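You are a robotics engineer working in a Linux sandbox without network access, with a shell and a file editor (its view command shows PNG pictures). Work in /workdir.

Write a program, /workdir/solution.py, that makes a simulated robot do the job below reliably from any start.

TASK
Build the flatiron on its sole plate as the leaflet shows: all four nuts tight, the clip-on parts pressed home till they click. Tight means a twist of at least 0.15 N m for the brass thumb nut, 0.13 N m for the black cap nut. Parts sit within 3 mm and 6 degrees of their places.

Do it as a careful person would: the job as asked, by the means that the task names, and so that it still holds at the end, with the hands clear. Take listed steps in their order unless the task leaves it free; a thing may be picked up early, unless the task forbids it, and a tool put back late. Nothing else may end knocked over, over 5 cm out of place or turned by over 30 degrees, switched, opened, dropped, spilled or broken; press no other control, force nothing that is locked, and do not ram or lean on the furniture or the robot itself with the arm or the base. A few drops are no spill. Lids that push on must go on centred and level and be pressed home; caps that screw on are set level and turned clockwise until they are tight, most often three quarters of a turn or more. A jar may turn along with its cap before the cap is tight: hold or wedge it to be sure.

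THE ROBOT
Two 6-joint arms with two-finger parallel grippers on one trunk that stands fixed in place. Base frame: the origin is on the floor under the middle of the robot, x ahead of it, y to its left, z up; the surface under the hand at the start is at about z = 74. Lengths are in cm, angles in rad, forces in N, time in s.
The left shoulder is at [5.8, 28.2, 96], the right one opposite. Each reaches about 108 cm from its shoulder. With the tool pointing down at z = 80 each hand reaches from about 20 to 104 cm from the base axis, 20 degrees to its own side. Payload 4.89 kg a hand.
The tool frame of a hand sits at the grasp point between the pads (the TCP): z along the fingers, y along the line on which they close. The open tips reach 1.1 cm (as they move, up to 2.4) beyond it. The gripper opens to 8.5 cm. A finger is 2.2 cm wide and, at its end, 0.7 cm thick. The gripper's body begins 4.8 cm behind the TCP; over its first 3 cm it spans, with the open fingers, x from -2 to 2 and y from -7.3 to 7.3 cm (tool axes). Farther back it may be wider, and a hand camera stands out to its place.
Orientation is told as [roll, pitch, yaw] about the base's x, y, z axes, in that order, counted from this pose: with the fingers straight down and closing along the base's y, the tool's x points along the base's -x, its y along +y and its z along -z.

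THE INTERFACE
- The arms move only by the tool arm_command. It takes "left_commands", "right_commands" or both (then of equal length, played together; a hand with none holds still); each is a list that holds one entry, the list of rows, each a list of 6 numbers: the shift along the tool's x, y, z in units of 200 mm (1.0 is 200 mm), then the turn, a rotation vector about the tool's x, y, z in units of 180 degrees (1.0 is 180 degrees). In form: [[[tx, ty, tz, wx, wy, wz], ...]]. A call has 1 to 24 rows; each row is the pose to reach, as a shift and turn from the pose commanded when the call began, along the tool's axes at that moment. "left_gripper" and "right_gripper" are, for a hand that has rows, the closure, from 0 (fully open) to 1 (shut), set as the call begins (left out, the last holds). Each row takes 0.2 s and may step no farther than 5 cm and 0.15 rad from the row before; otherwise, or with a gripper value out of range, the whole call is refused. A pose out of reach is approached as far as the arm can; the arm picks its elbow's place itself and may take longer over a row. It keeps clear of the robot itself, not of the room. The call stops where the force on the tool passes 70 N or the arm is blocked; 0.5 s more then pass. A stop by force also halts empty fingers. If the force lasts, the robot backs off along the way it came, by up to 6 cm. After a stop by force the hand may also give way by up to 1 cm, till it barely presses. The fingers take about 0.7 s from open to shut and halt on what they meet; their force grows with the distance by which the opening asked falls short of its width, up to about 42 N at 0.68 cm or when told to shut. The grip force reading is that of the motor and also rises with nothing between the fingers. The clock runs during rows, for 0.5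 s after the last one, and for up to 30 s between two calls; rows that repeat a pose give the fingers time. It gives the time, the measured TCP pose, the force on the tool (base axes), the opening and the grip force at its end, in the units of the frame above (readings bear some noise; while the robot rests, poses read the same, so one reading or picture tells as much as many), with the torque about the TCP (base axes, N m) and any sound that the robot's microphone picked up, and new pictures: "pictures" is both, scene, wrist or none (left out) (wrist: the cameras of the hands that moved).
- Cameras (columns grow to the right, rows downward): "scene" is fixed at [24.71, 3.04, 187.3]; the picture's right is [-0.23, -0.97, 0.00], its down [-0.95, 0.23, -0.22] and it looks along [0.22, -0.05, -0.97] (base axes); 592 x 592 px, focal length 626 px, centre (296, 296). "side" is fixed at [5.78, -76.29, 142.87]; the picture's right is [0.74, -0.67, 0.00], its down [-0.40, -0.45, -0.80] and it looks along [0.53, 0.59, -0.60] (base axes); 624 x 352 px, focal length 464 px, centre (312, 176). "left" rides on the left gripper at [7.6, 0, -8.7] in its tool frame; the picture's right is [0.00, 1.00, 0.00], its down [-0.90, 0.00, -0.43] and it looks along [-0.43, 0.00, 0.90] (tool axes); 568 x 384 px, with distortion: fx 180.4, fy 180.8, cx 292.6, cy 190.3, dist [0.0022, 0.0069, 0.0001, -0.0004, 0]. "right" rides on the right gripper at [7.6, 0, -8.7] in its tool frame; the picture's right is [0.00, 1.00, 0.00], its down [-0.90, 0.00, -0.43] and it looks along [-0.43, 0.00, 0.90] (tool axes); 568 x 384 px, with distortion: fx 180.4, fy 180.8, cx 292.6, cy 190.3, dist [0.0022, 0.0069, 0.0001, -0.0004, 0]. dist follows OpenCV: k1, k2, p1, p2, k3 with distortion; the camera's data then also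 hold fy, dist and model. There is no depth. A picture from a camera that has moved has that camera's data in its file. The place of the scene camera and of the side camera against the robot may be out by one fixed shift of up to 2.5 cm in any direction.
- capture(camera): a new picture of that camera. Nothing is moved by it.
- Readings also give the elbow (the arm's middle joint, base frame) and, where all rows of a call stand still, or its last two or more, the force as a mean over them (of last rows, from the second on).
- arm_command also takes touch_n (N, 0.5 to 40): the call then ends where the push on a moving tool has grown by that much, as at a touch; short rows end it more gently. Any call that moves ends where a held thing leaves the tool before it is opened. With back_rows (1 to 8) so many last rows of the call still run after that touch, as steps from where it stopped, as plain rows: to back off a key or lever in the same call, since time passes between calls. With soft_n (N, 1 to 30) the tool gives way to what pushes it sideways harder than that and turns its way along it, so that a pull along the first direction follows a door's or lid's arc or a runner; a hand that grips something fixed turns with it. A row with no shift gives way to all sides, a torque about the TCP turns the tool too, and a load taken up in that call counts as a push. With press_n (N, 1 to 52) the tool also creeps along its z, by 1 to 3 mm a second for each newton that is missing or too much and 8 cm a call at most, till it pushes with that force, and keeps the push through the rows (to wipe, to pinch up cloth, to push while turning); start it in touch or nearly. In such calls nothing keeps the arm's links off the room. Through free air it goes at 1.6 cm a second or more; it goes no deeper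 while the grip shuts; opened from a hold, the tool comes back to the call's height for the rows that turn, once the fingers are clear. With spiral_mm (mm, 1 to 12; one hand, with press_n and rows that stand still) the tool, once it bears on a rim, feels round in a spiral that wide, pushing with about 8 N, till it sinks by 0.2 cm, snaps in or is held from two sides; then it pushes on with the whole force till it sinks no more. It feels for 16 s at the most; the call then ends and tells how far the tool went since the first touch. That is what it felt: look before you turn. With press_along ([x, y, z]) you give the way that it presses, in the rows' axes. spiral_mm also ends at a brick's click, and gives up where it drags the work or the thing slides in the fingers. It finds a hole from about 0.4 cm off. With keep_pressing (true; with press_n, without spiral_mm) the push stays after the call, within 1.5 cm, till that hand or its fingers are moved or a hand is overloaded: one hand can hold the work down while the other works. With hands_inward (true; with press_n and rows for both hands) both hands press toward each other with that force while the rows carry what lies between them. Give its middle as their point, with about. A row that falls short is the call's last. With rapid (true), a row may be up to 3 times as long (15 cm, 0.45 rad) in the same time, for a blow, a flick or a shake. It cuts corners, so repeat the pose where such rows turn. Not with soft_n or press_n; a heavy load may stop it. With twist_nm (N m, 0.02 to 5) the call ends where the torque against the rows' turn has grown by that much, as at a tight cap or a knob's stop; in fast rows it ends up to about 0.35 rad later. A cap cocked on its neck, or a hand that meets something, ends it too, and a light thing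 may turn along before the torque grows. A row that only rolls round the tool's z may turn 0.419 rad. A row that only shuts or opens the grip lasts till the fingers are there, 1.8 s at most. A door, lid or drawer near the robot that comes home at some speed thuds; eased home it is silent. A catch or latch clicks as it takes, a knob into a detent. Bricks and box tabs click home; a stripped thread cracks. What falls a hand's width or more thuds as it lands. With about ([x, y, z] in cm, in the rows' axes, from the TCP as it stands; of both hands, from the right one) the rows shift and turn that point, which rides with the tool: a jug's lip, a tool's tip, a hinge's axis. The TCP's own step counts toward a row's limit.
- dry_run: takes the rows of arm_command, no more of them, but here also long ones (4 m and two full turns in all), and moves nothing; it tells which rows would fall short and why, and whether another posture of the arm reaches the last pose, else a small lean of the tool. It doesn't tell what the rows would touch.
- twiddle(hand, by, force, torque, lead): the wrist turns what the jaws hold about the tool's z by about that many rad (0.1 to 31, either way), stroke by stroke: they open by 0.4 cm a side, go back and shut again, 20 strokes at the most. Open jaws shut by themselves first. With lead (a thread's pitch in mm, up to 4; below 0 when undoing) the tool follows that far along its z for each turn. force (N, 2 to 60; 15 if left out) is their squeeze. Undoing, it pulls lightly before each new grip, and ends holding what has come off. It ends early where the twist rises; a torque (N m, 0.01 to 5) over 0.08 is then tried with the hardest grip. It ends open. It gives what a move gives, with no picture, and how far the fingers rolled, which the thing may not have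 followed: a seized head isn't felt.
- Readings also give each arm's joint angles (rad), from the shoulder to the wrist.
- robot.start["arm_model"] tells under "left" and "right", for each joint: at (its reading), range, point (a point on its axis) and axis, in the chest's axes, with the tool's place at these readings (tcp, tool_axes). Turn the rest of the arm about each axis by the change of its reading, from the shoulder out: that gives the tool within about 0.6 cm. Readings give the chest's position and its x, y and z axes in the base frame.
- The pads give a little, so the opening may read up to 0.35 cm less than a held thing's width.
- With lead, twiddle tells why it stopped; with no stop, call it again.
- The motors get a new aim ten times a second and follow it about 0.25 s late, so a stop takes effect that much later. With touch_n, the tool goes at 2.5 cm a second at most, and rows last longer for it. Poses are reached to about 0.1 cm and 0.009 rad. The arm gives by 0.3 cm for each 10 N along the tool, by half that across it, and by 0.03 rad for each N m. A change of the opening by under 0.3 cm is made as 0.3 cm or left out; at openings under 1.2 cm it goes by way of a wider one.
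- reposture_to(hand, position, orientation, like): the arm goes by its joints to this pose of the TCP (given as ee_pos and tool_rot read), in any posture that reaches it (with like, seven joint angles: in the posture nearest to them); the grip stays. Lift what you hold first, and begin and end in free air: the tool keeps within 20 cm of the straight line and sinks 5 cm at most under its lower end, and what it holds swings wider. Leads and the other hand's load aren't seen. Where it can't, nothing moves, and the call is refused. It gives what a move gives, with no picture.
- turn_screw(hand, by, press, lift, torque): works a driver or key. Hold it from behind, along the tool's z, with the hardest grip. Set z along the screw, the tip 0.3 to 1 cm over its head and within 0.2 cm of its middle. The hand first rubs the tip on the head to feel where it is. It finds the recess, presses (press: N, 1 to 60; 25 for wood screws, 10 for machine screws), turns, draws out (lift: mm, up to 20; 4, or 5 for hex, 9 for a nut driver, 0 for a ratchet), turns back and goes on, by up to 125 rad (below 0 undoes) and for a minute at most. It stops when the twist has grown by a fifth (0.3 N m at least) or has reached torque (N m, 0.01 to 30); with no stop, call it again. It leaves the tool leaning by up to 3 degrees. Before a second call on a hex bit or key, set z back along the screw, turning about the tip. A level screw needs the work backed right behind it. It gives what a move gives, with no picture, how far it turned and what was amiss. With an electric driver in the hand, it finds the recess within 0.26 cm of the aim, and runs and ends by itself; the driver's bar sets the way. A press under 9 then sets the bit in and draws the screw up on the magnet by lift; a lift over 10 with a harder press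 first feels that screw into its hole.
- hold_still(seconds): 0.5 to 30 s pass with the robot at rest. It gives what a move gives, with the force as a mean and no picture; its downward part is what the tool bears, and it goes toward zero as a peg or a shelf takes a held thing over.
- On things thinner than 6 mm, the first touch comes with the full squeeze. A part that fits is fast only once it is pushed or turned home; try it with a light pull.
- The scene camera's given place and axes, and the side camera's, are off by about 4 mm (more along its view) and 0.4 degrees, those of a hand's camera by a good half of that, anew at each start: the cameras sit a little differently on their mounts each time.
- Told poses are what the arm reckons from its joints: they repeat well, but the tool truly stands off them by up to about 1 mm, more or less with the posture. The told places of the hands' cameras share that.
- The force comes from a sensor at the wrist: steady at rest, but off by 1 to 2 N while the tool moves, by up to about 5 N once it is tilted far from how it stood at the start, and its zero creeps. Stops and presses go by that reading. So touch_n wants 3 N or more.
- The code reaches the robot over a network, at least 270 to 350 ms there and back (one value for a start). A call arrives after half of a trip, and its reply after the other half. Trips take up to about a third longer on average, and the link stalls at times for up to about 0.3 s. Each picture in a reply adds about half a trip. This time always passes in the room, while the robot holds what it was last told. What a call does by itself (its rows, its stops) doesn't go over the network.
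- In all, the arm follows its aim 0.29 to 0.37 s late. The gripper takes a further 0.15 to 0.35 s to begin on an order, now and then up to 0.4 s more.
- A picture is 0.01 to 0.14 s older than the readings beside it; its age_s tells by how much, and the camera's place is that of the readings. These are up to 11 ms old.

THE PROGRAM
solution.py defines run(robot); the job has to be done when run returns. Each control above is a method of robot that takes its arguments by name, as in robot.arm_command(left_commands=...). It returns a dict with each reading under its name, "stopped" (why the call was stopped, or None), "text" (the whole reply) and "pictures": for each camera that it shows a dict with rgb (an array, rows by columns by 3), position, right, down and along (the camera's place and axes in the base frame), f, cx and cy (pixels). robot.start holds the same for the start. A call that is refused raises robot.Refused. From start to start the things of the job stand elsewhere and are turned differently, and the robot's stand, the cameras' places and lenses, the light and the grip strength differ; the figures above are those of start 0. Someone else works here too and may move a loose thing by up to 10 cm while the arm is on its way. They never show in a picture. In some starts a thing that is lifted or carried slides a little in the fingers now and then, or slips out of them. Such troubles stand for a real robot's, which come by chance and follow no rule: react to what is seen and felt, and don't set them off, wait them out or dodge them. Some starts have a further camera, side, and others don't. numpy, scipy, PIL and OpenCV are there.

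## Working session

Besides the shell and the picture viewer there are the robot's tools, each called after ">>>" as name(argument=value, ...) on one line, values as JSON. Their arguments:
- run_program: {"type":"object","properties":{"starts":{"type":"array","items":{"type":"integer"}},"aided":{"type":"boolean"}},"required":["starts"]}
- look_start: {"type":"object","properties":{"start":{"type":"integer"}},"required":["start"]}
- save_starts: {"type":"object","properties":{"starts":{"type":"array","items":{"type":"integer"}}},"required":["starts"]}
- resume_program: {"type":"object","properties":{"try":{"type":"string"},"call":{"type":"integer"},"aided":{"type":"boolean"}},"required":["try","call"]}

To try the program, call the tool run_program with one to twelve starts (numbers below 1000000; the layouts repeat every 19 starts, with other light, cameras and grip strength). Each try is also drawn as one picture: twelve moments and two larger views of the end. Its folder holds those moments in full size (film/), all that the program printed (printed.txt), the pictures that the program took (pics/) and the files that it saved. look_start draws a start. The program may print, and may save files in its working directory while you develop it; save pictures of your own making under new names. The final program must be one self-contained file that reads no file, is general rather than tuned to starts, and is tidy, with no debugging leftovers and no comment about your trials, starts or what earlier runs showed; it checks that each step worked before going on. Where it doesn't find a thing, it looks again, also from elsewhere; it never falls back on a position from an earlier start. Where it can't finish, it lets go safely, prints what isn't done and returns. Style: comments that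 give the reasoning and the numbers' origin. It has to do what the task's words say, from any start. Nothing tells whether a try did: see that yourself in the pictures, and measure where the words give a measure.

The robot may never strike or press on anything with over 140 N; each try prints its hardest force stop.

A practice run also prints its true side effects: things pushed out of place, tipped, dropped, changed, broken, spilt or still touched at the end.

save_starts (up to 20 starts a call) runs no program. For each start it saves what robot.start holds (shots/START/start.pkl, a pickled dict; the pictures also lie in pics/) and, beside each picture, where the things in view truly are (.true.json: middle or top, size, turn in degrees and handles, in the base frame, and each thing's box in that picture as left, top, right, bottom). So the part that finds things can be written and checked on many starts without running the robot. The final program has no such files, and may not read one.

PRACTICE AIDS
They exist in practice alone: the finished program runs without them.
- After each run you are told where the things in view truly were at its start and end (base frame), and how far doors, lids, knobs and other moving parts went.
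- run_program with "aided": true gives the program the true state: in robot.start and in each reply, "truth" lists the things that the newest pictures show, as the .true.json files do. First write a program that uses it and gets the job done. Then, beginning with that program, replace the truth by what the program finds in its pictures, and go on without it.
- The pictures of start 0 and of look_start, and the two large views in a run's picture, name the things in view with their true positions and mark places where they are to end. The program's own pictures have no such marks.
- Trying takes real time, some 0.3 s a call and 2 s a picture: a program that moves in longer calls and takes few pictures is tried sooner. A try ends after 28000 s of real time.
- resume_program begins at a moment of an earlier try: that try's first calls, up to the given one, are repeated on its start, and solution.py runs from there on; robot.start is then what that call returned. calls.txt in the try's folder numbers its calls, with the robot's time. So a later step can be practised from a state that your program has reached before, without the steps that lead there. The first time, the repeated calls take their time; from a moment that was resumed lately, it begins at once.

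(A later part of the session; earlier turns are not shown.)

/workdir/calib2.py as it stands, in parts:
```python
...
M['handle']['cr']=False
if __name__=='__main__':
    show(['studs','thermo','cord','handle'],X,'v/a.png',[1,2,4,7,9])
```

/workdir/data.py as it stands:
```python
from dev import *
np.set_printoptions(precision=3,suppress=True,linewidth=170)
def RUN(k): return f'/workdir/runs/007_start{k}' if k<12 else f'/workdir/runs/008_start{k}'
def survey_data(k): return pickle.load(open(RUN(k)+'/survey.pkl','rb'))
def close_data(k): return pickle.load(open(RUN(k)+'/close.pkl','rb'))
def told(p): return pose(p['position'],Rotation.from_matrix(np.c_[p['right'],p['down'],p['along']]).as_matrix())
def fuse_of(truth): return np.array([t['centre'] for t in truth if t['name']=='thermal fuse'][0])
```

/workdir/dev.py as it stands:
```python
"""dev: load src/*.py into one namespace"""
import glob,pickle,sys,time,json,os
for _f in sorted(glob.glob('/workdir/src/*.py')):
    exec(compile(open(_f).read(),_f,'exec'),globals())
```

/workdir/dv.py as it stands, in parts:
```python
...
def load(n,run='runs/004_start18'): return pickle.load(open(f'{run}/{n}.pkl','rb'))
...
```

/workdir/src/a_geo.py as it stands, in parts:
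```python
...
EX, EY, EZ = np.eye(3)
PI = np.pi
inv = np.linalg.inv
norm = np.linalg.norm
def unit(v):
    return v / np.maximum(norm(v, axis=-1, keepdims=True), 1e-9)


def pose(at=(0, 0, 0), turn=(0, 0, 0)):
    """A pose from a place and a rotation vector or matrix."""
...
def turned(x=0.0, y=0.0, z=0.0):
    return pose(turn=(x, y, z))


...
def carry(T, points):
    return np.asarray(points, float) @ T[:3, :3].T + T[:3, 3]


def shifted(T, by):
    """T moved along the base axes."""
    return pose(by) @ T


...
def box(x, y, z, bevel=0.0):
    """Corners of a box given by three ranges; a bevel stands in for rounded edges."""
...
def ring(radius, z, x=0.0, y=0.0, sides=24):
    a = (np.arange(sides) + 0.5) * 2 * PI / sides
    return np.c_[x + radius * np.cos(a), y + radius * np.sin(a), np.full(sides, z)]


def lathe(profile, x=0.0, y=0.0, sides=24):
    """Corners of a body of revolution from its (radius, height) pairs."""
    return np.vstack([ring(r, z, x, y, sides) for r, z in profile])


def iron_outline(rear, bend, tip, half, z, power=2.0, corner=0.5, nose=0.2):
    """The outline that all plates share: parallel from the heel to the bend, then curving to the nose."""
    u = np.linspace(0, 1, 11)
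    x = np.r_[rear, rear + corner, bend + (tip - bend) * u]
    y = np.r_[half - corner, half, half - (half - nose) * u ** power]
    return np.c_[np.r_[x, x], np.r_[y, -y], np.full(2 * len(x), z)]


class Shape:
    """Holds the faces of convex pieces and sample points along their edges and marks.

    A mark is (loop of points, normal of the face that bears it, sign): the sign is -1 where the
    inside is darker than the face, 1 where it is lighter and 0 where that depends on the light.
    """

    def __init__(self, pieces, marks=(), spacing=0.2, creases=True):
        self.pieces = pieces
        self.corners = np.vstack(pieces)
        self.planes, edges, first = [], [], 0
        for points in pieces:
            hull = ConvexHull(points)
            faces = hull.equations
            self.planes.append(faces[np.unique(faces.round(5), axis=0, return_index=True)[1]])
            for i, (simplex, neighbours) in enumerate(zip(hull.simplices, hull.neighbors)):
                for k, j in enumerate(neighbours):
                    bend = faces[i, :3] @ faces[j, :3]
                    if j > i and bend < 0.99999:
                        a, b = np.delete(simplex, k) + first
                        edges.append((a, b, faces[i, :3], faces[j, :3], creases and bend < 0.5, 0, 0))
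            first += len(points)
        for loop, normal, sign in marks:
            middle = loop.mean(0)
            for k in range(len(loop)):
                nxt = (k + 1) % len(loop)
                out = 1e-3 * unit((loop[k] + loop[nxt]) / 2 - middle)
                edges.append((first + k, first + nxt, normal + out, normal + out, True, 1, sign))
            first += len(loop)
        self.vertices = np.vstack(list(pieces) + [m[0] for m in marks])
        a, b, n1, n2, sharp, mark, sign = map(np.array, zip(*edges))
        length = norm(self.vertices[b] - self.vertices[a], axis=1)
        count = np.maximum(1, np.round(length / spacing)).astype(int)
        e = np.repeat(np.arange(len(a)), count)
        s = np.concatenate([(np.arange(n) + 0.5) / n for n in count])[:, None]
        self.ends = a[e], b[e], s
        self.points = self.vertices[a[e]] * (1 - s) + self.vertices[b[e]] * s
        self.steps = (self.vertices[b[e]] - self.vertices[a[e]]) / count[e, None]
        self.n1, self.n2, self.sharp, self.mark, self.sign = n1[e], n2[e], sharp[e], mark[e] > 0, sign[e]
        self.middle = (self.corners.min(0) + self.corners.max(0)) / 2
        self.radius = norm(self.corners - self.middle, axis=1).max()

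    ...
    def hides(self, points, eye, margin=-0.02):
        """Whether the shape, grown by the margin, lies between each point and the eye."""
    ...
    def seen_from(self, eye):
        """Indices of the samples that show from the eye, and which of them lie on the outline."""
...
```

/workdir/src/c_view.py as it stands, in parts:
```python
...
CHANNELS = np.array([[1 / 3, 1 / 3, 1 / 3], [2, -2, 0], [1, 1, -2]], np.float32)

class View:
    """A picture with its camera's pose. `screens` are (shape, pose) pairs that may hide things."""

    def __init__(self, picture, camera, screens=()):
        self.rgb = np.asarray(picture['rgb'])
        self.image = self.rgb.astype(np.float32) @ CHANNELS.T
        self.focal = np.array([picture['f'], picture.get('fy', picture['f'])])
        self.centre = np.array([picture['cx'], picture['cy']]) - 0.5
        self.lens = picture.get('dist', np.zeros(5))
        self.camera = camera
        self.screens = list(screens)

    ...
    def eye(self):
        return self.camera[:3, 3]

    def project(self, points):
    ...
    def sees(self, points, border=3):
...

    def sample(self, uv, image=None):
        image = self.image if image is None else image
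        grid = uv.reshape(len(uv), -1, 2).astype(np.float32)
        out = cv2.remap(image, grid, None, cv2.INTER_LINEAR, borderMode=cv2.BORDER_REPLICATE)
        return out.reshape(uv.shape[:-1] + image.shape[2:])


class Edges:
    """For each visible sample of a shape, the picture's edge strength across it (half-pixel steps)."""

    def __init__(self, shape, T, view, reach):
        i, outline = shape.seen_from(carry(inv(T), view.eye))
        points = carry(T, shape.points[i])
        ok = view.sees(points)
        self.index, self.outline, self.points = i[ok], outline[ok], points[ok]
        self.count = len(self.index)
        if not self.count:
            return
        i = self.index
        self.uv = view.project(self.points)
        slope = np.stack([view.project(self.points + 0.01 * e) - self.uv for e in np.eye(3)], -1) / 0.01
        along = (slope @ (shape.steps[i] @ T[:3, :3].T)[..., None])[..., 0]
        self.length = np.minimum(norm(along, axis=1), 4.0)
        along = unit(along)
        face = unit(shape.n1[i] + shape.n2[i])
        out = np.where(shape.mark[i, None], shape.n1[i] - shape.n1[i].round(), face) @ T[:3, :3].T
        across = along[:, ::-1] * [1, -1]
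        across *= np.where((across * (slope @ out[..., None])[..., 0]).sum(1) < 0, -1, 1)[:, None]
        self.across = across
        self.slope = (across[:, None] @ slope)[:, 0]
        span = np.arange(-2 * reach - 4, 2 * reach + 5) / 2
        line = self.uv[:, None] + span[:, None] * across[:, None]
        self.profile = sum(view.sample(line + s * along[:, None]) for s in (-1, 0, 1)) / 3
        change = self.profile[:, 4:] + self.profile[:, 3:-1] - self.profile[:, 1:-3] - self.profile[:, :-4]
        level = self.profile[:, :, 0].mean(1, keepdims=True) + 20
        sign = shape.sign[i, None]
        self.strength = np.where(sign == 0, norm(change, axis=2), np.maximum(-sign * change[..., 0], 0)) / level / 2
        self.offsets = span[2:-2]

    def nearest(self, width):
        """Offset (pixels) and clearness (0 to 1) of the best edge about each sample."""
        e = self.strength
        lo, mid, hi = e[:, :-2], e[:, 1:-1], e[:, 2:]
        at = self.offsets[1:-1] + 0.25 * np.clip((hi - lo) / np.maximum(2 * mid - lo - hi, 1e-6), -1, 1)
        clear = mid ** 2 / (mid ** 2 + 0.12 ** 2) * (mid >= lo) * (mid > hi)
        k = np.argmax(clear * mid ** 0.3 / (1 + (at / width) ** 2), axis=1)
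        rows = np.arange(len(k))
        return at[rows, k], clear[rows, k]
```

View /workdir/v/a.png

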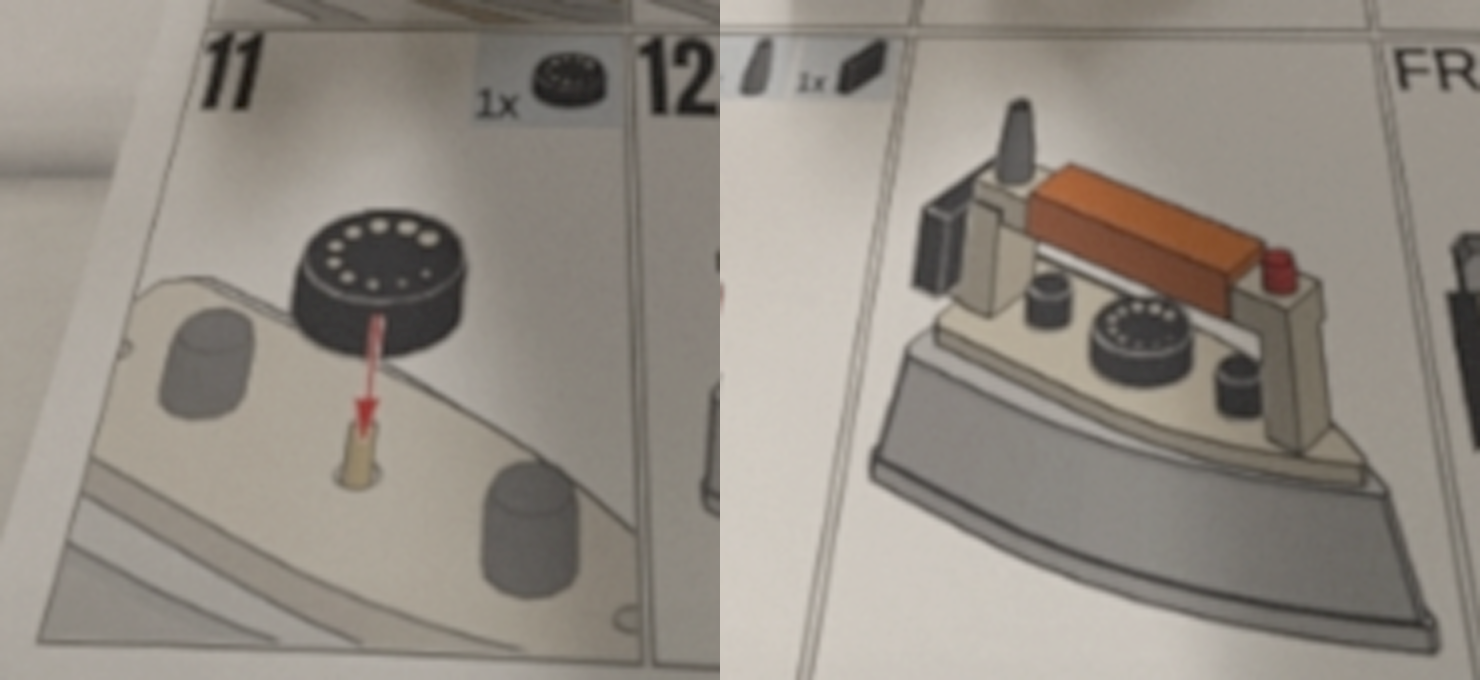

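```bash
cd /workdir
cat > src/b_parts.py <<'E'

# ----------------------------------------------------------------------------
# The kit. Sizes in cm, measured in close pictures of the hand cameras. Each part has its origin
# in its bottom face, with x toward the iron's nose and z up once it is assembled.
# ----------------------------------------------------------------------------

TABLE_TOP = 74.0
BOARD_TOP = 74.87
SOLE_TOP = 75.67
STUD = 4.4  # the studs stand this far before and behind the spindle, which is the iron's origin


def hole(radius, z, x=0.0, y=0.0, facing=1, sign=-1):
    return ring(radius, z, x, y, 12), facing * EZ, sign


def plate(rear, bend, tip, half, thickness):
    return np.vstack([iron_outline(rear, bend, tip, half, z) for z in (0, thickness)])


def stud_holes(radius, z):
    return [hole(radius, z, x) for x in (-STUD, STUD)]


def sole_outline(z):
    outline = iron_outline(-8.4, -3.09, 12.25, 5.0, z)
    outline[[0, 1, 13, 14], 1] *= 0.985  # the heel is a little narrower than the bend
    return outline


# Ways to lie on a level surface.
UPRIGHT = np.eye(4)
UPSIDE_DOWN = turned(x=PI)
X_UP = turned(y=-PI / 2)
Y_UP = turned(x=PI / 2)
Y_DOWN = turned(x=-PI / 2)


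class Kind:
    """One kind of part.

    paints: the colour's name for each piece of the shape (the last one holds for the rest)
    rests:  the ways in which it may lie
    spin:   how often it looks the same in a turn about its z (0 for a round part)
    """

    def __init__(self, name, shape, paints, rests=(UPRIGHT,), spin=1):
        self.name, self.shape, self.paints, self.rests, self.spin = name, shape, paints, rests, spin
        self.large = shape.radius > 5


# The steel sides of the sole mirror the board, so only its top face serves for fitting.
SOLE = Kind('sole plate', Shape([np.vstack([sole_outline(0), sole_outline(-0.02)])]), ['steel'])
HEATER = Kind('heating element', Shape([plate(-7.6, -2.1, 7.6, 3, 0.4)], stud_holes(0.43, 0.4)), ['copper'])
INSULATOR = Kind('insulating plate', HEATER.shape, ['white'])
PRESSURE_PLATE = Kind('pressure plate', Shape(
    [plate(-7.6, -2.1, 7.6, 3, 0.6), box((-3.57, -0.43), (-2.87, -1.43), (0.5, 1.2))], stud_holes(0.43, 0.6)),
    ['iron'])
BRASS_NUT = Kind('brass nut', Shape([lathe([(1.08, 0), (1.08, 1.1)])], [hole(0.42, 1.1), hole(0.42, 0, facing=-1)]),
                 ['brass'], (UPRIGHT, X_UP), spin=0)
TERMINAL = Kind('terminal block', Shape(
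    [box((-0.55, 0.55), (-1.7, 1.7), (0, 1.4))], [hole(0.3, 1.42, y=y) for y in (-0.85, 0.85)]),
    ['white'], (X_UP, UPRIGHT, UPSIDE_DOWN), spin=2)
FUSE = Kind('fuse', Shape([lathe([(0.36, -1.28), (0.44, -1.2), (0.44, 1.2), (0.36, 1.28)])]),
            ['green'], (X_UP,), spin=0)
THERMOSTAT = Kind('thermostat', Shape(
    [box((-1.275, 1.275), (-0.86, 0.86), (0, 1.36)), lathe([(0.275, 1.3), (0.275, 3.8)], sides=12)]),
    ['blue', 'brass'], (Y_UP, X_UP, UPRIGHT), spin=2)
COVER = Kind('cover', Shape(
    [np.vstack([iron_outline(-8.6, -3.54, 11.0, 4.82, 0), iron_outline(-8.4, -3.65, 10.18, 4.21, 3.5)])],
    stud_holes(0.28, 3.5) + [hole(0.43, 3.5)]), ['steel'])
DECK = Kind('deck', Shape(
    [plate(-8, -0.15, 9.4, 3, 0.7)],
    stud_holes(0.28, 0.7) + [hole(0.43, 0.7), hole(0.28, 0.7, -7), hole(0.28, 0.7, 6.8)]), ['white'])
CAP_NUT = Kind('cap nut', Shape(
    [lathe([(0.92, 0), (0.92, 1.15), (0.8, 1.42), (0.5, 1.58)])], [hole(0.26, 0, facing=-1)]),
    ['black'], (UPRIGHT, UPSIDE_DOWN, X_UP), spin=0)
# Ten white dots grow clockwise from the dial's x axis; the leaflet has the smallest toward the nose.
DIAL = Kind('dial', Shape(
    [lathe([(1.96, 0), (1.96, 1.3)])],
    [hole(0.1 + k / 60, 1.3, 1.25 * np.cos(0.56 * k), -1.25 * np.sin(0.56 * k), sign=1) for k in range(10)]),
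    ['black'], (UPRIGHT, UPSIDE_DOWN, X_UP))
HANDLE = Kind('handle', Shape(
    [box((-4.67, 4.87), (-1.29, 1.29), (4.27, 5.97), 0.3),  # grip
     box((-7.68, 7.56), (-1.15, 1.15), (4.0, 5.45), 0.22),  # bar
     box((-7.7, -6.2), (-1.38, 1.38), (0, 4.55), 0.15),  # legs
     box((6.1, 7.5), (-0.97, 0.97), (0, 5), 0.15),
     box((-9.3, -7.5), (-1.18, 1.18), (0, 0.75)),  # foot, and its tab for the heel rest
     box((-8.81, -8.33), (-0.65, 0.65), (0.5, 1.96))]
    + [lathe([(0.29, 5), (0.29, 6.15)], x, sides=12) for x in (-6.6, 6.5)]  # pegs above and below
    + [lathe([(0.29, -0.6), (0.29, 0.5)], x, sides=12) for x in (-7, 6.8)], creases=False),
    ['orange', 'white'], (Y_UP, Y_DOWN, UPRIGHT))
LAMP = Kind('lamp', Shape([lathe([(0.66, 0), (0.66, 0.95), (0.49, 1.36)])], [hole(0.32, 0, facing=-1)]),
            ['red'], (UPRIGHT, X_UP, UPSIDE_DOWN), spin=0)
HEEL_REST = Kind('heel rest', Shape(
    [box((-0.7, 0.7), (-2.7, 2.7), (0, 3.6))],
    [(np.array([[x, y, 0] for x, y in ((-0.28, -0.8), (0.28, -0.8), (0.28, 0.8), (-0.28, 0.8))]), -EZ, -1)]),
    ['black'], (X_UP, UPRIGHT, UPSIDE_DOWN), spin=2)
CORD_GUARD = Kind('cord guard', Shape([lathe([(0.8, 0), (0.8, 1.29), (0.5, 3.6)])], [hole(0.32, 0, facing=-1)]),
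                  ['slate'], (X_UP, UPRIGHT), spin=0)
E
python - <<'E'
import re
s=open('/workdir/src/c_view.py').read()
i=s.index('class Edges')
s=s[:i]+'''class Edges:
    """For each sample of a shape that shows in the views, the edge strength across it (half-pixel steps)."""

    def __init__(self, shape, T, views, reach):
        span = np.arange(-2 * reach - 4, 2 * reach + 5) / 2
        found = zip(*(self.read(shape, T, view, span) for view in views))
        self.index, self.outline, self.points, self.slope, self.length, self.profile = map(np.concatenate, found)
        profile = self.profile @ CHANNELS.T
        change = profile[:, 4:] + profile[:, 3:-1] - profile[:, 1:-3] - profile[:, :-4]
        level = profile[:, :, 0].mean(1, keepdims=True) + 20
        sign = shape.sign[self.index, None]
        e = np.where(sign == 0, norm(change, axis=2), np.maximum(-sign * change[..., 0], 0)) / level / 2
        lo, mid, hi = e[:, :-2], e[:, 1:-1], e[:, 2:]
        self.offsets = span[3:-3] + 0.25 * np.clip((hi - lo) / np.maximum(2 * mid - lo - hi, 1e-6), -1, 1)
        # Grain and the board's figure stay below a contrast of about 0.12.
        self.clear = mid ** 2 / (mid ** 2 + 0.12 ** 2) * (mid >= lo) * (mid > hi)
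        self.appeal = self.clear * mid ** 0.3

    @staticmethod
    def read(shape, T, view, span):
        """Index, outline flag, place, pixels outward per cm of shift, length and colour profile of the samples."""
        i, outline = shape.seen_from(carry(inv(T), view.eye))
        points = carry(T, shape.points[i])
        ok = view.sees(points)
        i, outline, points = i[ok], outline[ok], points[ok]
        uv = view.project(points[:, None] + 0.01 * np.eye(4, 3, -1))
        slope = (uv[:, 1:] - uv[:, :1]) / 0.01
        along = np.einsum('ij,ijk->ik', shape.steps[i] @ T[:3, :3].T, slope)
        length = np.minimum(norm(along, axis=1), 4.0)
        along = unit(along)
        across = along[:, ::-1] * [1, -1]
        slope = np.einsum('ijk,ik->ij', slope, across)
        side = np.where((slope * (shape.outward[i] @ T[:3, :3].T)).sum(1) < 0, -1, 1)[:, None]
        line = uv[:, :1] + span[:, None] * (side * across)[:, None]
        profile = view.sample(line + np.multiply.outer([-1, 0, 1], along)[:, :, None]).mean(0)
        return i, outline, points, side * slope, length, profile

    def nearest(self, width, expected=0.0):
        """Offset (pixels) and clearness (0 to 1) of the best edge near where each sample is expected."""
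        miss = (self.offsets - np.reshape(expected, (-1, 1))) / width
        best = np.argmax(self.appeal / (1 + miss ** 2), axis=1)
        rows = np.arange(len(best))
        return self.offsets[rows, best], self.clear[rows, best]

    def support(self):
        """How well the picture bears out each sample, from 0 to 1."""
        return (self.clear * np.exp(-(self.offsets / 0.9) ** 2)).max(1)

    def motion(self, centre, axes):
        """Pixels outward for each turn about the axes through the centre, and for each shift along them."""
        return np.c_[np.cross(self.points - centre, self.slope) @ axes, self.slope @ axes]


# How far a fit may move a pose: three turns (rad), then three shifts (cm).
FREE = (0.5, 0.5, 0.5, 1, 1, 1)
LEVEL = (1e-4, 1e-4, 0.5, 1, 1, 1e-3)


def nudged(T, centre, axes, step):
    return pose(centre + axes @ step[3:], axes @ step[:3]) @ pose(-centre) @ T


def trust(miss, width):
    """Weight of a pixel of edge; stray edges get next to none."""
    return 1 / (1 + (2 * miss / width) ** 2) ** 2


def fit(shape, T, views, slack=FREE, reaches=(6, 3, 2), axes=np.eye(3)):
    """Moves the pose until the shape's edges lie on those in the views, searching ever closer."""
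    stiffness = np.diag(1 / np.square(slack))
    moved = np.zeros(6)
    for reach in reaches:
        edges = Edges(shape, T, views, reach)
        centre = carry(T, shape.middle)
        J = edges.motion(centre, axes)
        step = np.zeros(6)
        for width in reach * np.array([0.9, 0.65, 0.45]):
            offset, clear = edges.nearest(width, J @ step)
            weight = clear * edges.length * trust(offset - J @ step, width) / width
            step = np.linalg.solve(J.T @ (J * weight[:, None]) + stiffness, J.T @ (weight * offset) - stiffness @ moved)
        T = nudged(T, centre, axes, step)
        moved += step
    return T
'''
s=s.replace("""        self.image = self.rgb.astype(np.float32) @ CHANNELS.T
""","")
s=s.replace("self.rgb = np.asarray(picture['rgb'])","self.rgb = np.asarray(picture['rgb'], np.float32)")
i=s.index('    def sample'); j=s.index('class Edges')
s=s[:i]+'''    def sample(self, uv):
        return lookup(self.rgb, uv)


'''+s[j:]
s=s.replace('''class View:''','''def lookup(image, uv):
    """The image's values at pixel positions given in an array of any shape."""
    size = uv.shape[:-1] + image.shape[2:]
    if not uv.size:
        return np.zeros(size)
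    grid = uv.reshape(-1, uv.shape[-2], 2).astype(np.float32)
    return cv2.remap(image, grid, None, cv2.INTER_LINEAR, borderMode=cv2.BORDER_REPLICATE).reshape(size)


class View:''')
open('/workdir/src/c_view.py','w').write(s)
s=open('/workdir/src/a_geo.py').read()
s=s.replace("""                        edges.append((a, b, faces[i, :3], faces[j, :3], creases and bend < 0.5, 0, 0))""",
"""                        n1, n2 = faces[i, :3], faces[j, :3]
                        edges.append((a, b, n1, n2, n1 + n2, creases and bend < 0.5, 0, piece))""")
s=s.replace("        for points in pieces:\n","        for piece, points in enumerate(pieces):\n")
s=s.replace("""                out = 1e-3 * unit((loop[k] + loop[nxt]) / 2 - middle)
                edges.append((first + k, first + nxt, normal + out, normal + out, True, 1, sign))""",
"""                outward = (loop[k] + loop[nxt]) / 2 - middle
                edges.append((first + k, first + nxt, normal, normal, outward, True, sign, 0))""")
s=s.replace("a, b, n1, n2, sharp, mark, sign = map","a, b, n1, n2, outward, sharp, sign, piece = map")
s=s.replace("""        self.n1, self.n2, self.sharp, self.mark, self.sign = n1[e], n2[e], sharp[e], mark[e] > 0, sign[e]""",
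"""        self.n1, self.n2, self.outward = n1[e], n2[e], outward[e]
        self.sharp, self.sign, self.piece = sharp[e], sign[e], piece[e]""")
s=s.replace("""    A mark is (loop of points, normal of the face that bears it, sign): the sign is -1 where the
    inside is darker than the face, 1 where it is lighter and 0 where that depends on the light.""",
"""    A mark is (loop of points, normal of the face that bears it, sign): the sign is -1 where the
    inside is darker than the face and 1 where it is lighter.""")
open('/workdir/src/a_geo.py','w').write(s)
E
cat >> data.py <<'E'
MOUNT0=pose((7.577,0,-8.687),Rotation.from_matrix(np.array([[0,1,0],[-.9028,0,-.43],[-.43,0,.9028]]).T).as_matrix())
GR=Shape([box((-1.2,1.2),(s*4.2,s*7.5)[::s],(-7,1.15)) for s in (1,-1)]+[box((-2.2,2.2),(-7.5,7.5),(-12,-3.5))])
KN={'heating element':HEATER,'insulating plate':INSULATOR,'pressure plate':PRESSURE_PLATE,'steel cover':COVER,'handle deck':DECK,'brass thumb nut':BRASS_NUT,'thermal fuse':FUSE,'terminal block':TERMINAL,'thermostat':THERMOSTAT,'black cap nut':CAP_NUT,'heat dial':DIAL,'iron handle':HANDLE,'heel rest':HEEL_REST,'cord guard':CORD_GUARD,'lamp':LAMP}
def hview(r,h):
    p=r['pictures'][h]; tool=pose(r[h+'_ee_pos'],Rotation.from_euler('xyz',r[h+'_tool_rot']).as_matrix()@np.diag([-1.,1,-1]))
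    return View(p,told(p),[(GR,tool)])
def overlay(S,T,v,n=300,half=None,gam=.7,dots=True):
    c=v.project(carry(T,S.middle)); e=Edges(S,T,[v],2)
    h=half or max(12,np.abs(v.project(carry(T,S.corners))-c).max()*1.25); h=min(h,200); s=n/2/h
    A=np.array([[s,0,n/2-s*c[0]],[0,s,n/2-s*c[1]]]); im=cv2.warpAffine(v.rgb[...,::-1].copy(),A,(n,n),flags=cv2.INTER_CUBIC); im=(255*(np.clip(im,0,255)/255.)**gam).astype(np.uint8)
    if dots:
      for q in v.project(e.points)@A[:,:2].T+A[:,2]: cv2.circle(im,(int(q[0]*16),int(q[1]*16)),12,(255,255,0),-1,cv2.LINE_AA,4)
    return im
def sheet(ims,cols,out):
    ims=list(ims)+[ims[0]*0]*(-len(ims)%cols); cv2.imwrite(out,np.vstack([np.hstack(ims[i:i+cols]) for i in range(0,len(ims),cols)]))
E
cat > t2.py <<'E'
# brute-force poses from truth for all close sets -> gt.pkl
from data import *
from multiprocessing import Pool
cv2.setNumThreads(1)
def score(S,T,vs):
    e=Edges(S,T,vs,2); return (e.length*(e.support()-.3)).sum()/max(1,e.length[e.outline].sum())
def job(k):
    tr,cl=close_data(k); out=[]; rng=np.random.default_rng(0)
    for t,h,rs in cl:
        K=KN[t['name']]; S=K.shape; vs=[hview(r,h) for r in rs]
        if K is not LAMP:
            cur=[min([u for u in r['truth'] if u['name']==t['name']] or [t],key=lambda u:norm(np.subtract(u['centre'],t['centre']))) for r in rs]
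            if any(norm(np.subtract(c['centre'],t['centre']))>.3 for c in cur): continue
            tl=np.radians(t['tilt']); H=[]
            if K is FUSE: H=[turned(x=PI/2)]
            elif t['tilt']<2: H=[turned(z=np.radians(t['yaw']))]
            else:
                for a in np.arange(12)*PI/6:
                    tip=pose(turn=tl*np.array([np.cos(a),np.sin(a),0]))
                    if t['tilt']<45: H.append(tip@turned(z=np.radians(t['yaw'])))
                    else:
                        for b in np.arange(1 if K.spin==0 else 4//K.spin)*PI/2: H.append(tip@turned(z=a+b))
        else: H=[UPRIGHT]+[turned(z=a)@X_UP for a in np.arange(8)*PI/4]
        H=[pose(t['centre'])@R@pose(-S.middle) for R in H]
        H=[fit(S,T,vs,FREE,(8,5)) for T in H]; H.sort(key=lambda T:-score(S,T,vs))
        H=[fit(S,T,vs,FREE,(5,3,2,2)) for T in H[:6]]; H.sort(key=lambda T:-score(S,T,vs)); T=H[0]
        out.append(dict(k=k,i=[c[0] is t for c in cl].index(True),name=t['name'],T=T,t=t,score=score(S,T,vs),h=h))
    return out
if __name__=='__main__':
    t0=time.time(); G=sum(Pool(2).map(job,range(19)),[]); pickle.dump(G,open('gt.pkl','wb')); print(time.time()-t0)
    for n in KN:
        g=[x for x in G if x['name']==n]
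        if not g: continue
        d=np.array([carry(x['T'],KN[n].shape.middle)-x['t']['centre'] for x in g]); a=np.array([np.degrees(np.arccos(x['T'][2,2]))-x['t'].get('tilt',0) for x in g])
        print(n,len(g),'d',np.abs(d).mean(0),np.abs(d).max(0),'tilt',np.sort(np.abs(a))[-4:].round(),'score',np.percentile([x['score'] for x in g],[0,20,50]))
E
OMP_NUM_THREADS=1 python t2.py
```

```text
25.650461196899414
heating element 19 d [0.123 0.125 0.242] [0.371 0.285 0.491] tilt [1. 1. 1. 1.] score [0.386 0.521 0.613]
pressure plate 19 d [0.129 0.115 0.229] [0.403 0.286 0.475] tilt [1. 1. 1. 1.] score [0.234 0.471 0.535]
steel cover 18 d [0.129 0.168 0.178] [0.445 0.328 0.528] tilt [1. 1. 1. 1.] score [0.232 0.315 0.389]
handle deck 18 d [0.135 0.161 0.203] [0.482 0.374 0.607] tilt [1. 1. 1. 3.] score [0.322 0.541 0.651]
brass thumb nut 35 d [0.116 0.148 0.197] [0.396 0.327 0.553] tilt [2. 2. 2. 2.] score [0.428 0.624 0.773]
thermal fuse 19 d [0.128 0.128 0.204] [0.378 0.292 0.451] tilt [91. 91. 91. 91.] score [0.374 0.513 0.578]
terminal block 18 d [0.125 0.145 0.174] [0.402 0.284 0.46 ] tilt [5. 5. 5. 6.] score [0.218 0.421 0.47 ]
thermostat 17 d [0.104 0.16  0.158] [0.292 0.328 0.474] tilt [1. 1. 2. 5.] score [0.061 0.509 0.559]
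black cap nut 34 d [0.13  0.138 0.202] [0.411 0.344 0.464] tilt [4. 4. 4. 4.] score [0.392 0.439 0.512]
heat dial 17 d [0.144 0.143 0.195] [0.379 0.438 0.408] tilt [ 4.  4.  4. 17.] score [0.23  0.579 0.705]
iron handle 18 d [0.121 0.144 0.149] [0.415 0.344 0.493] tilt [2. 3. 3. 5.] score [-0.163  0.121  0.325]
heel rest 19 d [0.134 0.142 0.194] [0.421 0.312 0.616] tilt [ 5.  5.  5. 11.] score [0.09  0.255 0.3  ]
cord guard 19 d [0.115 0.147 0.21 ] [0.309 0.343 0.456] tilt [1. 1. 2. 8.] score [-0.016  0.401  0.457]
lamp 19 d [0.137 0.141 0.202] [0.579 0.408 0.479] tilt [ 92.  93. 119. 120.] score [-0.163 -0.025  0.092]
```

```bash
cd /workdir; cat > t3.py <<'E'
from data import *
G=pickle.load(open('gt.pkl','rb'))
def ims(x,n=190):
    t,h,rs=close_data(x['k'])[1][x['i']]; o=[overlay(KN[x['name']].shape,x['T'],hview(r,h),n=n) for r in rs]
    cv2.putText(o[0],f"{x['k']} {x['score']:.2f}",(3,14),0,.5,(0,255,255),1); return np.hstack(o)
if __name__=='__main__':
  o=[]
  for n,c in (('lamp',6),('cord guard',2),('heel rest',3),('iron handle',3),('thermostat',1),('terminal block',2),('heat dial',1)):
    g=sorted([x for x in G if x['name']==n],key=lambda x:x['score']); o+=[ims(x) for x in (g[::3][:c] if n=='lamp' else g[:c])]
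  sheet(o,3,'v/a.png')
E
python t3.py
```

```text
(no output)
```

View /workdir/v/a.png

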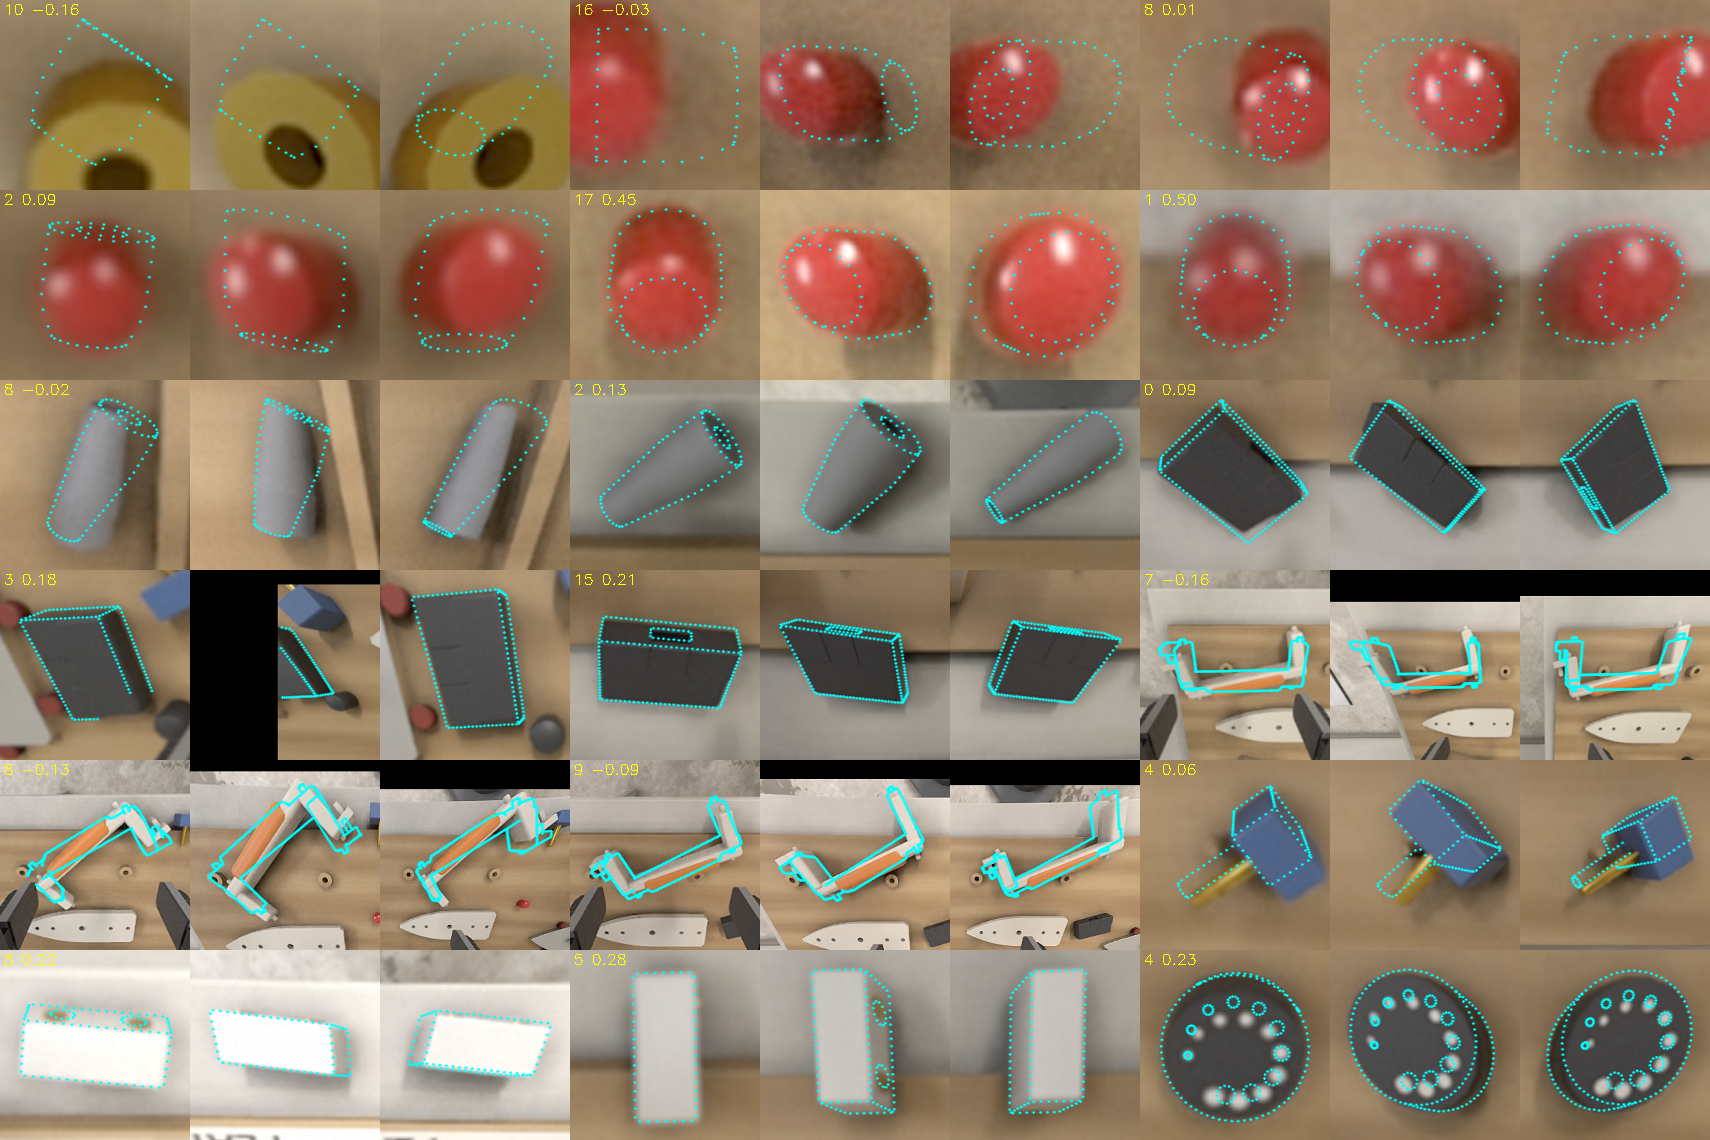

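```bash
cd /workdir; cat > t4.py <<'E'
from data import *
import collections
G=pickle.load(open('gt.pkl','rb'))
def feat(rgb):
    l=np.log(np.asarray(rgb)+8.); return np.stack([l.mean(-1),l[...,0]-l[...,1],l[...,1]-l[...,2]],-1)
rng=np.random.default_rng(0)
def surf(S,T,v):
    out=[]
    for pi,p in enumerate(S.pieces):
        h=ConvexHull(p); A=norm(np.cross(p[h.simplices[:,1]]-p[h.simplices[:,0]],p[h.simplices[:,2]]-p[h.simplices[:,0]]),axis=1)
        i=rng.choice(len(A),200,p=A/A.sum()); w=rng.dirichlet([1,1,1],200); q=(p[h.simplices[i]]*w[...,None]).sum(1); n=h.equations[i,:3]
        e=carry(inv(T),v.eye); ok=((unit(e-q)*n).sum(1)>.3)&~S.hides(q,e)
        q,n=carry(T,q[ok]),n[ok]@T[:3,:3].T
        if not len(q): continue
        ok=v.sees(q); q,n=q[ok],n[ok]; uv=v.project(q)
        hull=cv2.convexHull(v.project(carry(T,p)).astype(np.float32)); ok=np.array([cv2.pointPolygonTest(hull,tuple(map(float,u)),True)>1.2 for u in uv],bool)
        out.append((pi,uv[ok],n[ok]))
    return out
St=collections.defaultdict(list)
med={n:np.median([x['score'] for x in G if x['name']==n]) for n in KN if n!='insulating plate'}
for k in range(19):
    tr,cl=close_data(k); f=fuse_of(tr); s=survey_data(k)
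    X,Y=np.meshgrid(np.arange(-5,26.),np.arange(-42,38.)); B=np.c_[f[0]+X.ravel(),f[1]+Y.ravel(),X.ravel()*0+74.9]
    Y=np.arange(-40,38.); TB=np.vstack([np.c_[Y*0+f[0]+x,f[1]+Y,Y*0+74] for x in(-9,31)])
    def ref(v,c):
        b=B[v.sees(B)]; F=feat(v.sample(v.project(b))); w=np.median(F[F[:,1]+F[:,2]>np.percentile(F[:,1]+F[:,2],45)],0); St[c,'wood',1].append(F-w)
        b=TB[v.sees(TB)]
        if len(b): St[c,'table',1].append(feat(v.sample(v.project(b)))-w)
        return w
    p=s[0]['pictures']['scene']; sv=View(p,told(p)); sw=ref(sv,'s'); St['s','abs',1].append(sw[None])
    # scene shift from heater+deck+pp
    g=[x for x in G if x['k']==k]; best=[]
    for x in g:
        if x['name'] in('handle deck',):
            S=KN[x['name']].shape; c=[fit(S,shifted(x['T'],(a,b,0)),[sv],LEVEL) for a in(-2,-1,0,1,2) for b in(-2,-1,0,1,2)]
            sc=lambda T:(lambda e:(e.length*e.support()).sum())(Edges(S,T,[sv],2)); T=max(c,key=sc); sv.camera=shifted(sv.camera,x['T'][:3,3]-T[:3,3])
    for x in g:
        if x['score']<(.3 if x['name']=='lamp' else .8*med[x['name']]): continue
        K=KN[x['name']]; t,h,rs=cl[x['i']]
        for c,v in [('h',hview(r,h)) for r in rs]+[('s',sv)]:
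            T=x['T']
            if c=='s':
                cs=[fit(K.shape,shifted(T,(a,b,0)),[sv],(1e-4,1e-4,1e-4,1,1,1e-3),(3,2)) for a in(-.6,0,.6) for b in(-.6,0,.6)]
                T=max(cs,key=lambda T:(lambda e:(e.length*e.support()).sum())(Edges(K.shape,T,[sv],2)))
            w=sw if c=='s' else ref(v,c)
            if c=='h': St['h','abs',1].append(w[None])
            for pi,uv,n in surf(K.shape,T,v):
                if not len(uv): continue
                F=feat(v.sample(uv))-w; nm=K.name+str(min(pi,len(K.paints)-1))
                St[c,nm,1].append(F[n[:,2]>.6]); St[c,nm,0].append(F[(n[:,2]<=.6)])
for nm in sorted({k[1] for k in St}):
    for c,top in (('s',1),('h',1),('h',0)):
        if (c,nm,top) not in St: continue
        F=np.vstack(St[c,nm,top])
        if len(F)<5: continue
        q=np.percentile(F,[10,50,90],axis=0); print(f'{nm:18}{c}{top}','  '.join(f'{q[1,j]:5.2f}[{q[0,j]:5.2f} {q[2,j]:5.2f}]' for j in range(3)))
E
OMP_NUM_THREADS=1 python t4.py
```

```text
Traceback (most recent call last):
  File "/workdir/t4.py", line 45, in <module>
    w=sw if c=='s' else ref(v,c)
                        ~~~^^^^^
  File "/workdir/t4.py", line 26, in ref
    b=B[v.sees(B)]; F=feat(v.sample(v.project(b))); w=np.median(F[F[:,1]+F[:,2]>np.percentile(F[:,1]+F[:,2],45)],0); St[c,'wood',1].append(F-w)
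                                                                                ~~~~~~~~~~~~~^^^^^^^^^^^^^^^^^^
IndexError: index -1 is out of bounds for axis 0 with size 0
```

```bash
cd /workdir; sed -i 's/        b=B\[v.sees(B)\]; F=/        b=B[v.sees(B)]\n        if len(b)<20: return St["h","abs",1][-1][0]\n        F=/' t4.py; OMP_NUM_THREADS=1 python t4.py
```

```text
abs               s1  4.51[ 4.37  4.61]   0.26[ 0.22  0.29]   0.39[ 0.34  0.42]
abs               h1  4.57[ 4.41  4.72]   0.26[ 0.23  0.29]   0.40[ 0.36  0.44]
brass nut0        s1 -0.32[-1.15 -0.17]   0.04[ 0.00  0.17]   0.53[ 0.36  0.66]
brass nut0        h1 -0.37[-1.29 -0.02]   0.05[ 0.00  0.21]   0.64[ 0.44  0.80]
brass nut0        h0 -0.76[-0.96 -0.29]   0.19[ 0.03  0.24]   0.78[ 0.33  1.10]
cap nut0          s1 -0.69[-0.87 -0.36]  -0.21[-0.24 -0.14]  -0.36[-0.39 -0.28]
cap nut0          h1 -0.69[-0.88 -0.37]  -0.21[-0.24 -0.17]  -0.37[-0.41 -0.31]
cap nut0          h0 -1.00[-1.23 -0.72]  -0.11[-0.19 -0.04]  -0.24[-0.34 -0.12]
cord guard0       s1  0.04[-0.17  0.17]  -0.23[-0.25 -0.21]  -0.38[-0.40 -0.35]
cord guard0       h1  0.00[-0.23  0.17]  -0.23[-0.25 -0.21]  -0.38[-0.40 -0.34]
cord guard0       h0 -0.29[-0.70  0.00]  -0.21[-0.23 -0.16]  -0.35[-0.39 -0.28]
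cover0            s1  0.33[ 0.23  0.39]  -0.21[-0.22 -0.20]  -0.34[-0.35 -0.32]
cover0            h1  0.22[ 0.03  0.37]  -0.20[-0.23 -0.18]  -0.32[-0.37 -0.27]
cover0            h0 -0.22[-0.39  0.12]  -0.02[-0.19  0.01]  -0.02[-0.29  0.02]
deck0             s1  0.61[ 0.53  0.66]  -0.20[-0.21 -0.19]  -0.28[-0.30 -0.27]
deck0             h1  0.58[ 0.51  0.63]  -0.19[-0.20 -0.19]  -0.28[-0.30 -0.27]
deck0             h0  0.36[ 0.18  0.43]  -0.16[-0.17 -0.15]  -0.24[-0.26 -0.23]
dial0             s1 -0.56[-0.84  0.30]  -0.21[-0.24 -0.16]  -0.35[-0.38 -0.29]
dial0             h1 -0.54[-0.82  0.17]  -0.22[-0.25 -0.18]  -0.37[-0.41 -0.31]
dial0             h0 -0.96[-1.15 -0.75]  -0.11[-0.19 -0.04]  -0.24[-0.32 -0.12]
fuse0             s1 -0.04[-0.24  0.12]  -0.74[-0.81 -0.63]  -0.01[-0.04  0.04]
fuse0             h1 -0.09[-0.38  0.08]  -0.83[-0.89 -0.76]   0.02[-0.02  0.06]
fuse0             h0 -0.35[-0.74 -0.02]  -0.75[-0.83 -0.61]   0.06[ 0.01  0.15]
handle0           s1  0.00[-0.14  0.11]   0.36[ 0.32  0.39]   0.32[ 0.18  0.39]
handle0           h1  0.00[-0.15  0.14]   0.35[ 0.28  0.38]   0.30[ 0.10  0.41]
handle0           h0 -0.12[-0.42  0.02]   0.36[ 0.28  0.40]   0.35[ 0.13  0.44]
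handle1           s1  0.50[ 0.08  0.66]  -0.19[-0.20 -0.15]  -0.27[-0.29 -0.23]
handle1           h1  0.51[ 0.17  0.64]  -0.20[-0.21 -0.17]  -0.29[-0.30 -0.25]
handle1           h0  0.09[-0.38  0.40]  -0.17[-0.19 -0.13]  -0.25[-0.28 -0.19]
heating element0  s1 -0.06[-0.44  0.12]   0.02[-0.03  0.06]   0.07[-0.05  0.20]
heating element0  h1 -0.10[-0.40  0.18]   0.01[-0.04  0.05]   0.06[-0.10  0.19]
heel rest0        s1 -0.69[-0.78 -0.61]  -0.22[-0.25 -0.18]  -0.38[-0.40 -0.32]
heel rest0        h1 -0.74[-0.89 -0.52]  -0.21[-0.24 -0.17]  -0.37[-0.40 -0.31]
heel rest0        h0 -1.02[-1.39 -0.69]  -0.07[-0.17 -0.01]  -0.19[-0.31 -0.06]
lamp0             s1 -0.26[-0.35  0.16]   0.82[ 0.53  0.94]  -0.25[-0.32 -0.17]
lamp0             h1 -0.36[-0.49 -0.05]   0.98[ 0.68  1.11]  -0.23[-0.33 -0.19]
lamp0             h0 -0.62[-0.97 -0.16]   0.85[ 0.54  1.05]  -0.03[-0.28  0.11]
pressure plate0   s1 -0.13[-0.43 -0.00]  -0.21[-0.23 -0.08]  -0.35[-0.38 -0.14]
pressure plate0   h1 -0.17[-0.62  0.12]  -0.21[-0.24 -0.00]  -0.34[-0.39  0.22]
pressure plate0   h0 -0.69[-1.29 -0.29]  -0.03[-0.13  0.07]   0.16[-0.24  0.56]
table             s1  0.50[ 0.19  0.62]  -0.20[-0.22 -0.19]  -0.30[-0.32 -0.28]
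table             h1  0.50[ 0.24  0.69]  -0.20[-0.22 -0.18]  -0.31[-0.33 -0.27]
terminal block0   s1  0.70[ 0.58  0.79]  -0.22[-0.22 -0.20]  -0.33[-0.34 -0.31]
terminal block0   h1  0.66[ 0.54  0.75]  -0.22[-0.23 -0.21]  -0.33[-0.35 -0.32]
terminal block0   h0  0.09[-0.27  0.42]  -0.15[-0.20 -0.08]  -0.26[-0.32 -0.14]
thermostat0       s1 -0.15[-0.23 -0.08]  -0.49[-0.53 -0.42]  -0.74[-0.78 -0.68]
thermostat0       h1 -0.17[-0.27 -0.02]  -0.50[-0.54 -0.43]  -0.75[-0.79 -0.70]
thermostat0       h0 -0.61[-0.90 -0.37]  -0.35[-0.45 -0.22]  -0.66[-0.73 -0.51]
thermostat1       s1 -0.14[-0.40  0.30]  -0.00[-0.10  0.05]   0.33[ 0.04  0.62]
thermostat1       h1 -0.33[-0.62  0.08]   0.04[-0.05  0.08]   0.60[ 0.26  0.83]
thermostat1       h0 -0.41[-0.69  0.04]   0.07[-0.03  0.12]   0.62[ 0.30  0.85]
wood              s1  0.05[-0.27  0.38]  -0.02[-0.21  0.02]  -0.02[-0.32  0.03]
wood              h1  0.06[-0.33  0.43]  -0.02[-0.21  0.02]  -0.02[-0.32  0.03]
```

```bash
cd /workdir
cat > t5.py <<'E'
from data import *
X,Y=np.meshgrid(np.arange(32,-12,-1/16),np.arange(46,-54,-1/16),indexing='ij'); A=[]
for k in range(19):
    s=survey_data(k); p=s[0]['pictures']['scene']; v=View(p,told(p)); f=fuse_of(s[0]['truth'])
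    # register the camera on things with known places
    for it in range(1):
        d=[]
        for K,at in ((INSULATOR,(10,26.8,75.8)),(DECK,(8.3,-31.2,75.8))):
            T0=pose(np.r_[f[:2],0]+at,(0,0,-PI/2)); sc=lambda T:(lambda e:(e.length*e.support()).sum())(Edges(K.shape,T,[v],2))
            T=max([fit(K.shape,shifted(T0,(a,b,0)),[v],LEVEL) for a in(-2,-1,0,1,2) for b in(-2,-1,0,1,2)],key=sc); d.append((T0[:3,3],T[:3,3]))
        M=cv2.estimateAffinePartial2D(np.array([d[0][0][:2],d[1][0][:2],(d[0][0]+d[1][0])[:2]/2]),np.array([d[0][1][:2],d[1][1][:2],(d[0][1]+d[1][1])[:2]/2]))[0]
    Q=np.stack([X+f[0],Y+f[1]],-1)@M[:,:2].T+M[:,2]
    im=v.sample(v.project(np.dstack([Q,X*0+75.1]))); im=im/np.median(im[100:600,200:1400],(0,1))*[150,115,75]; A.append(np.clip(im,0,255).astype(np.uint8))
im=np.median(A,0).astype(np.uint8)[...,::-1].copy()
for y in range(45,-55,-5): cv2.line(im,((46-y)*16,0),((46-y)*16,12),(0,0,255)); cv2.putText(im,str(y),((46-y)*16-8,26),0,.45,(0,0,255))
for x in range(30,-12,-5): cv2.line(im,(0,(32-x)*16),(12,(32-x)*16),(0,0,255)); cv2.putText(im,str(x),(14,(32-x)*16+5),0,.45,(0,0,255))
cv2.imwrite('v/a.png',im)
E
python t5.py
```

```text
(no output)
```

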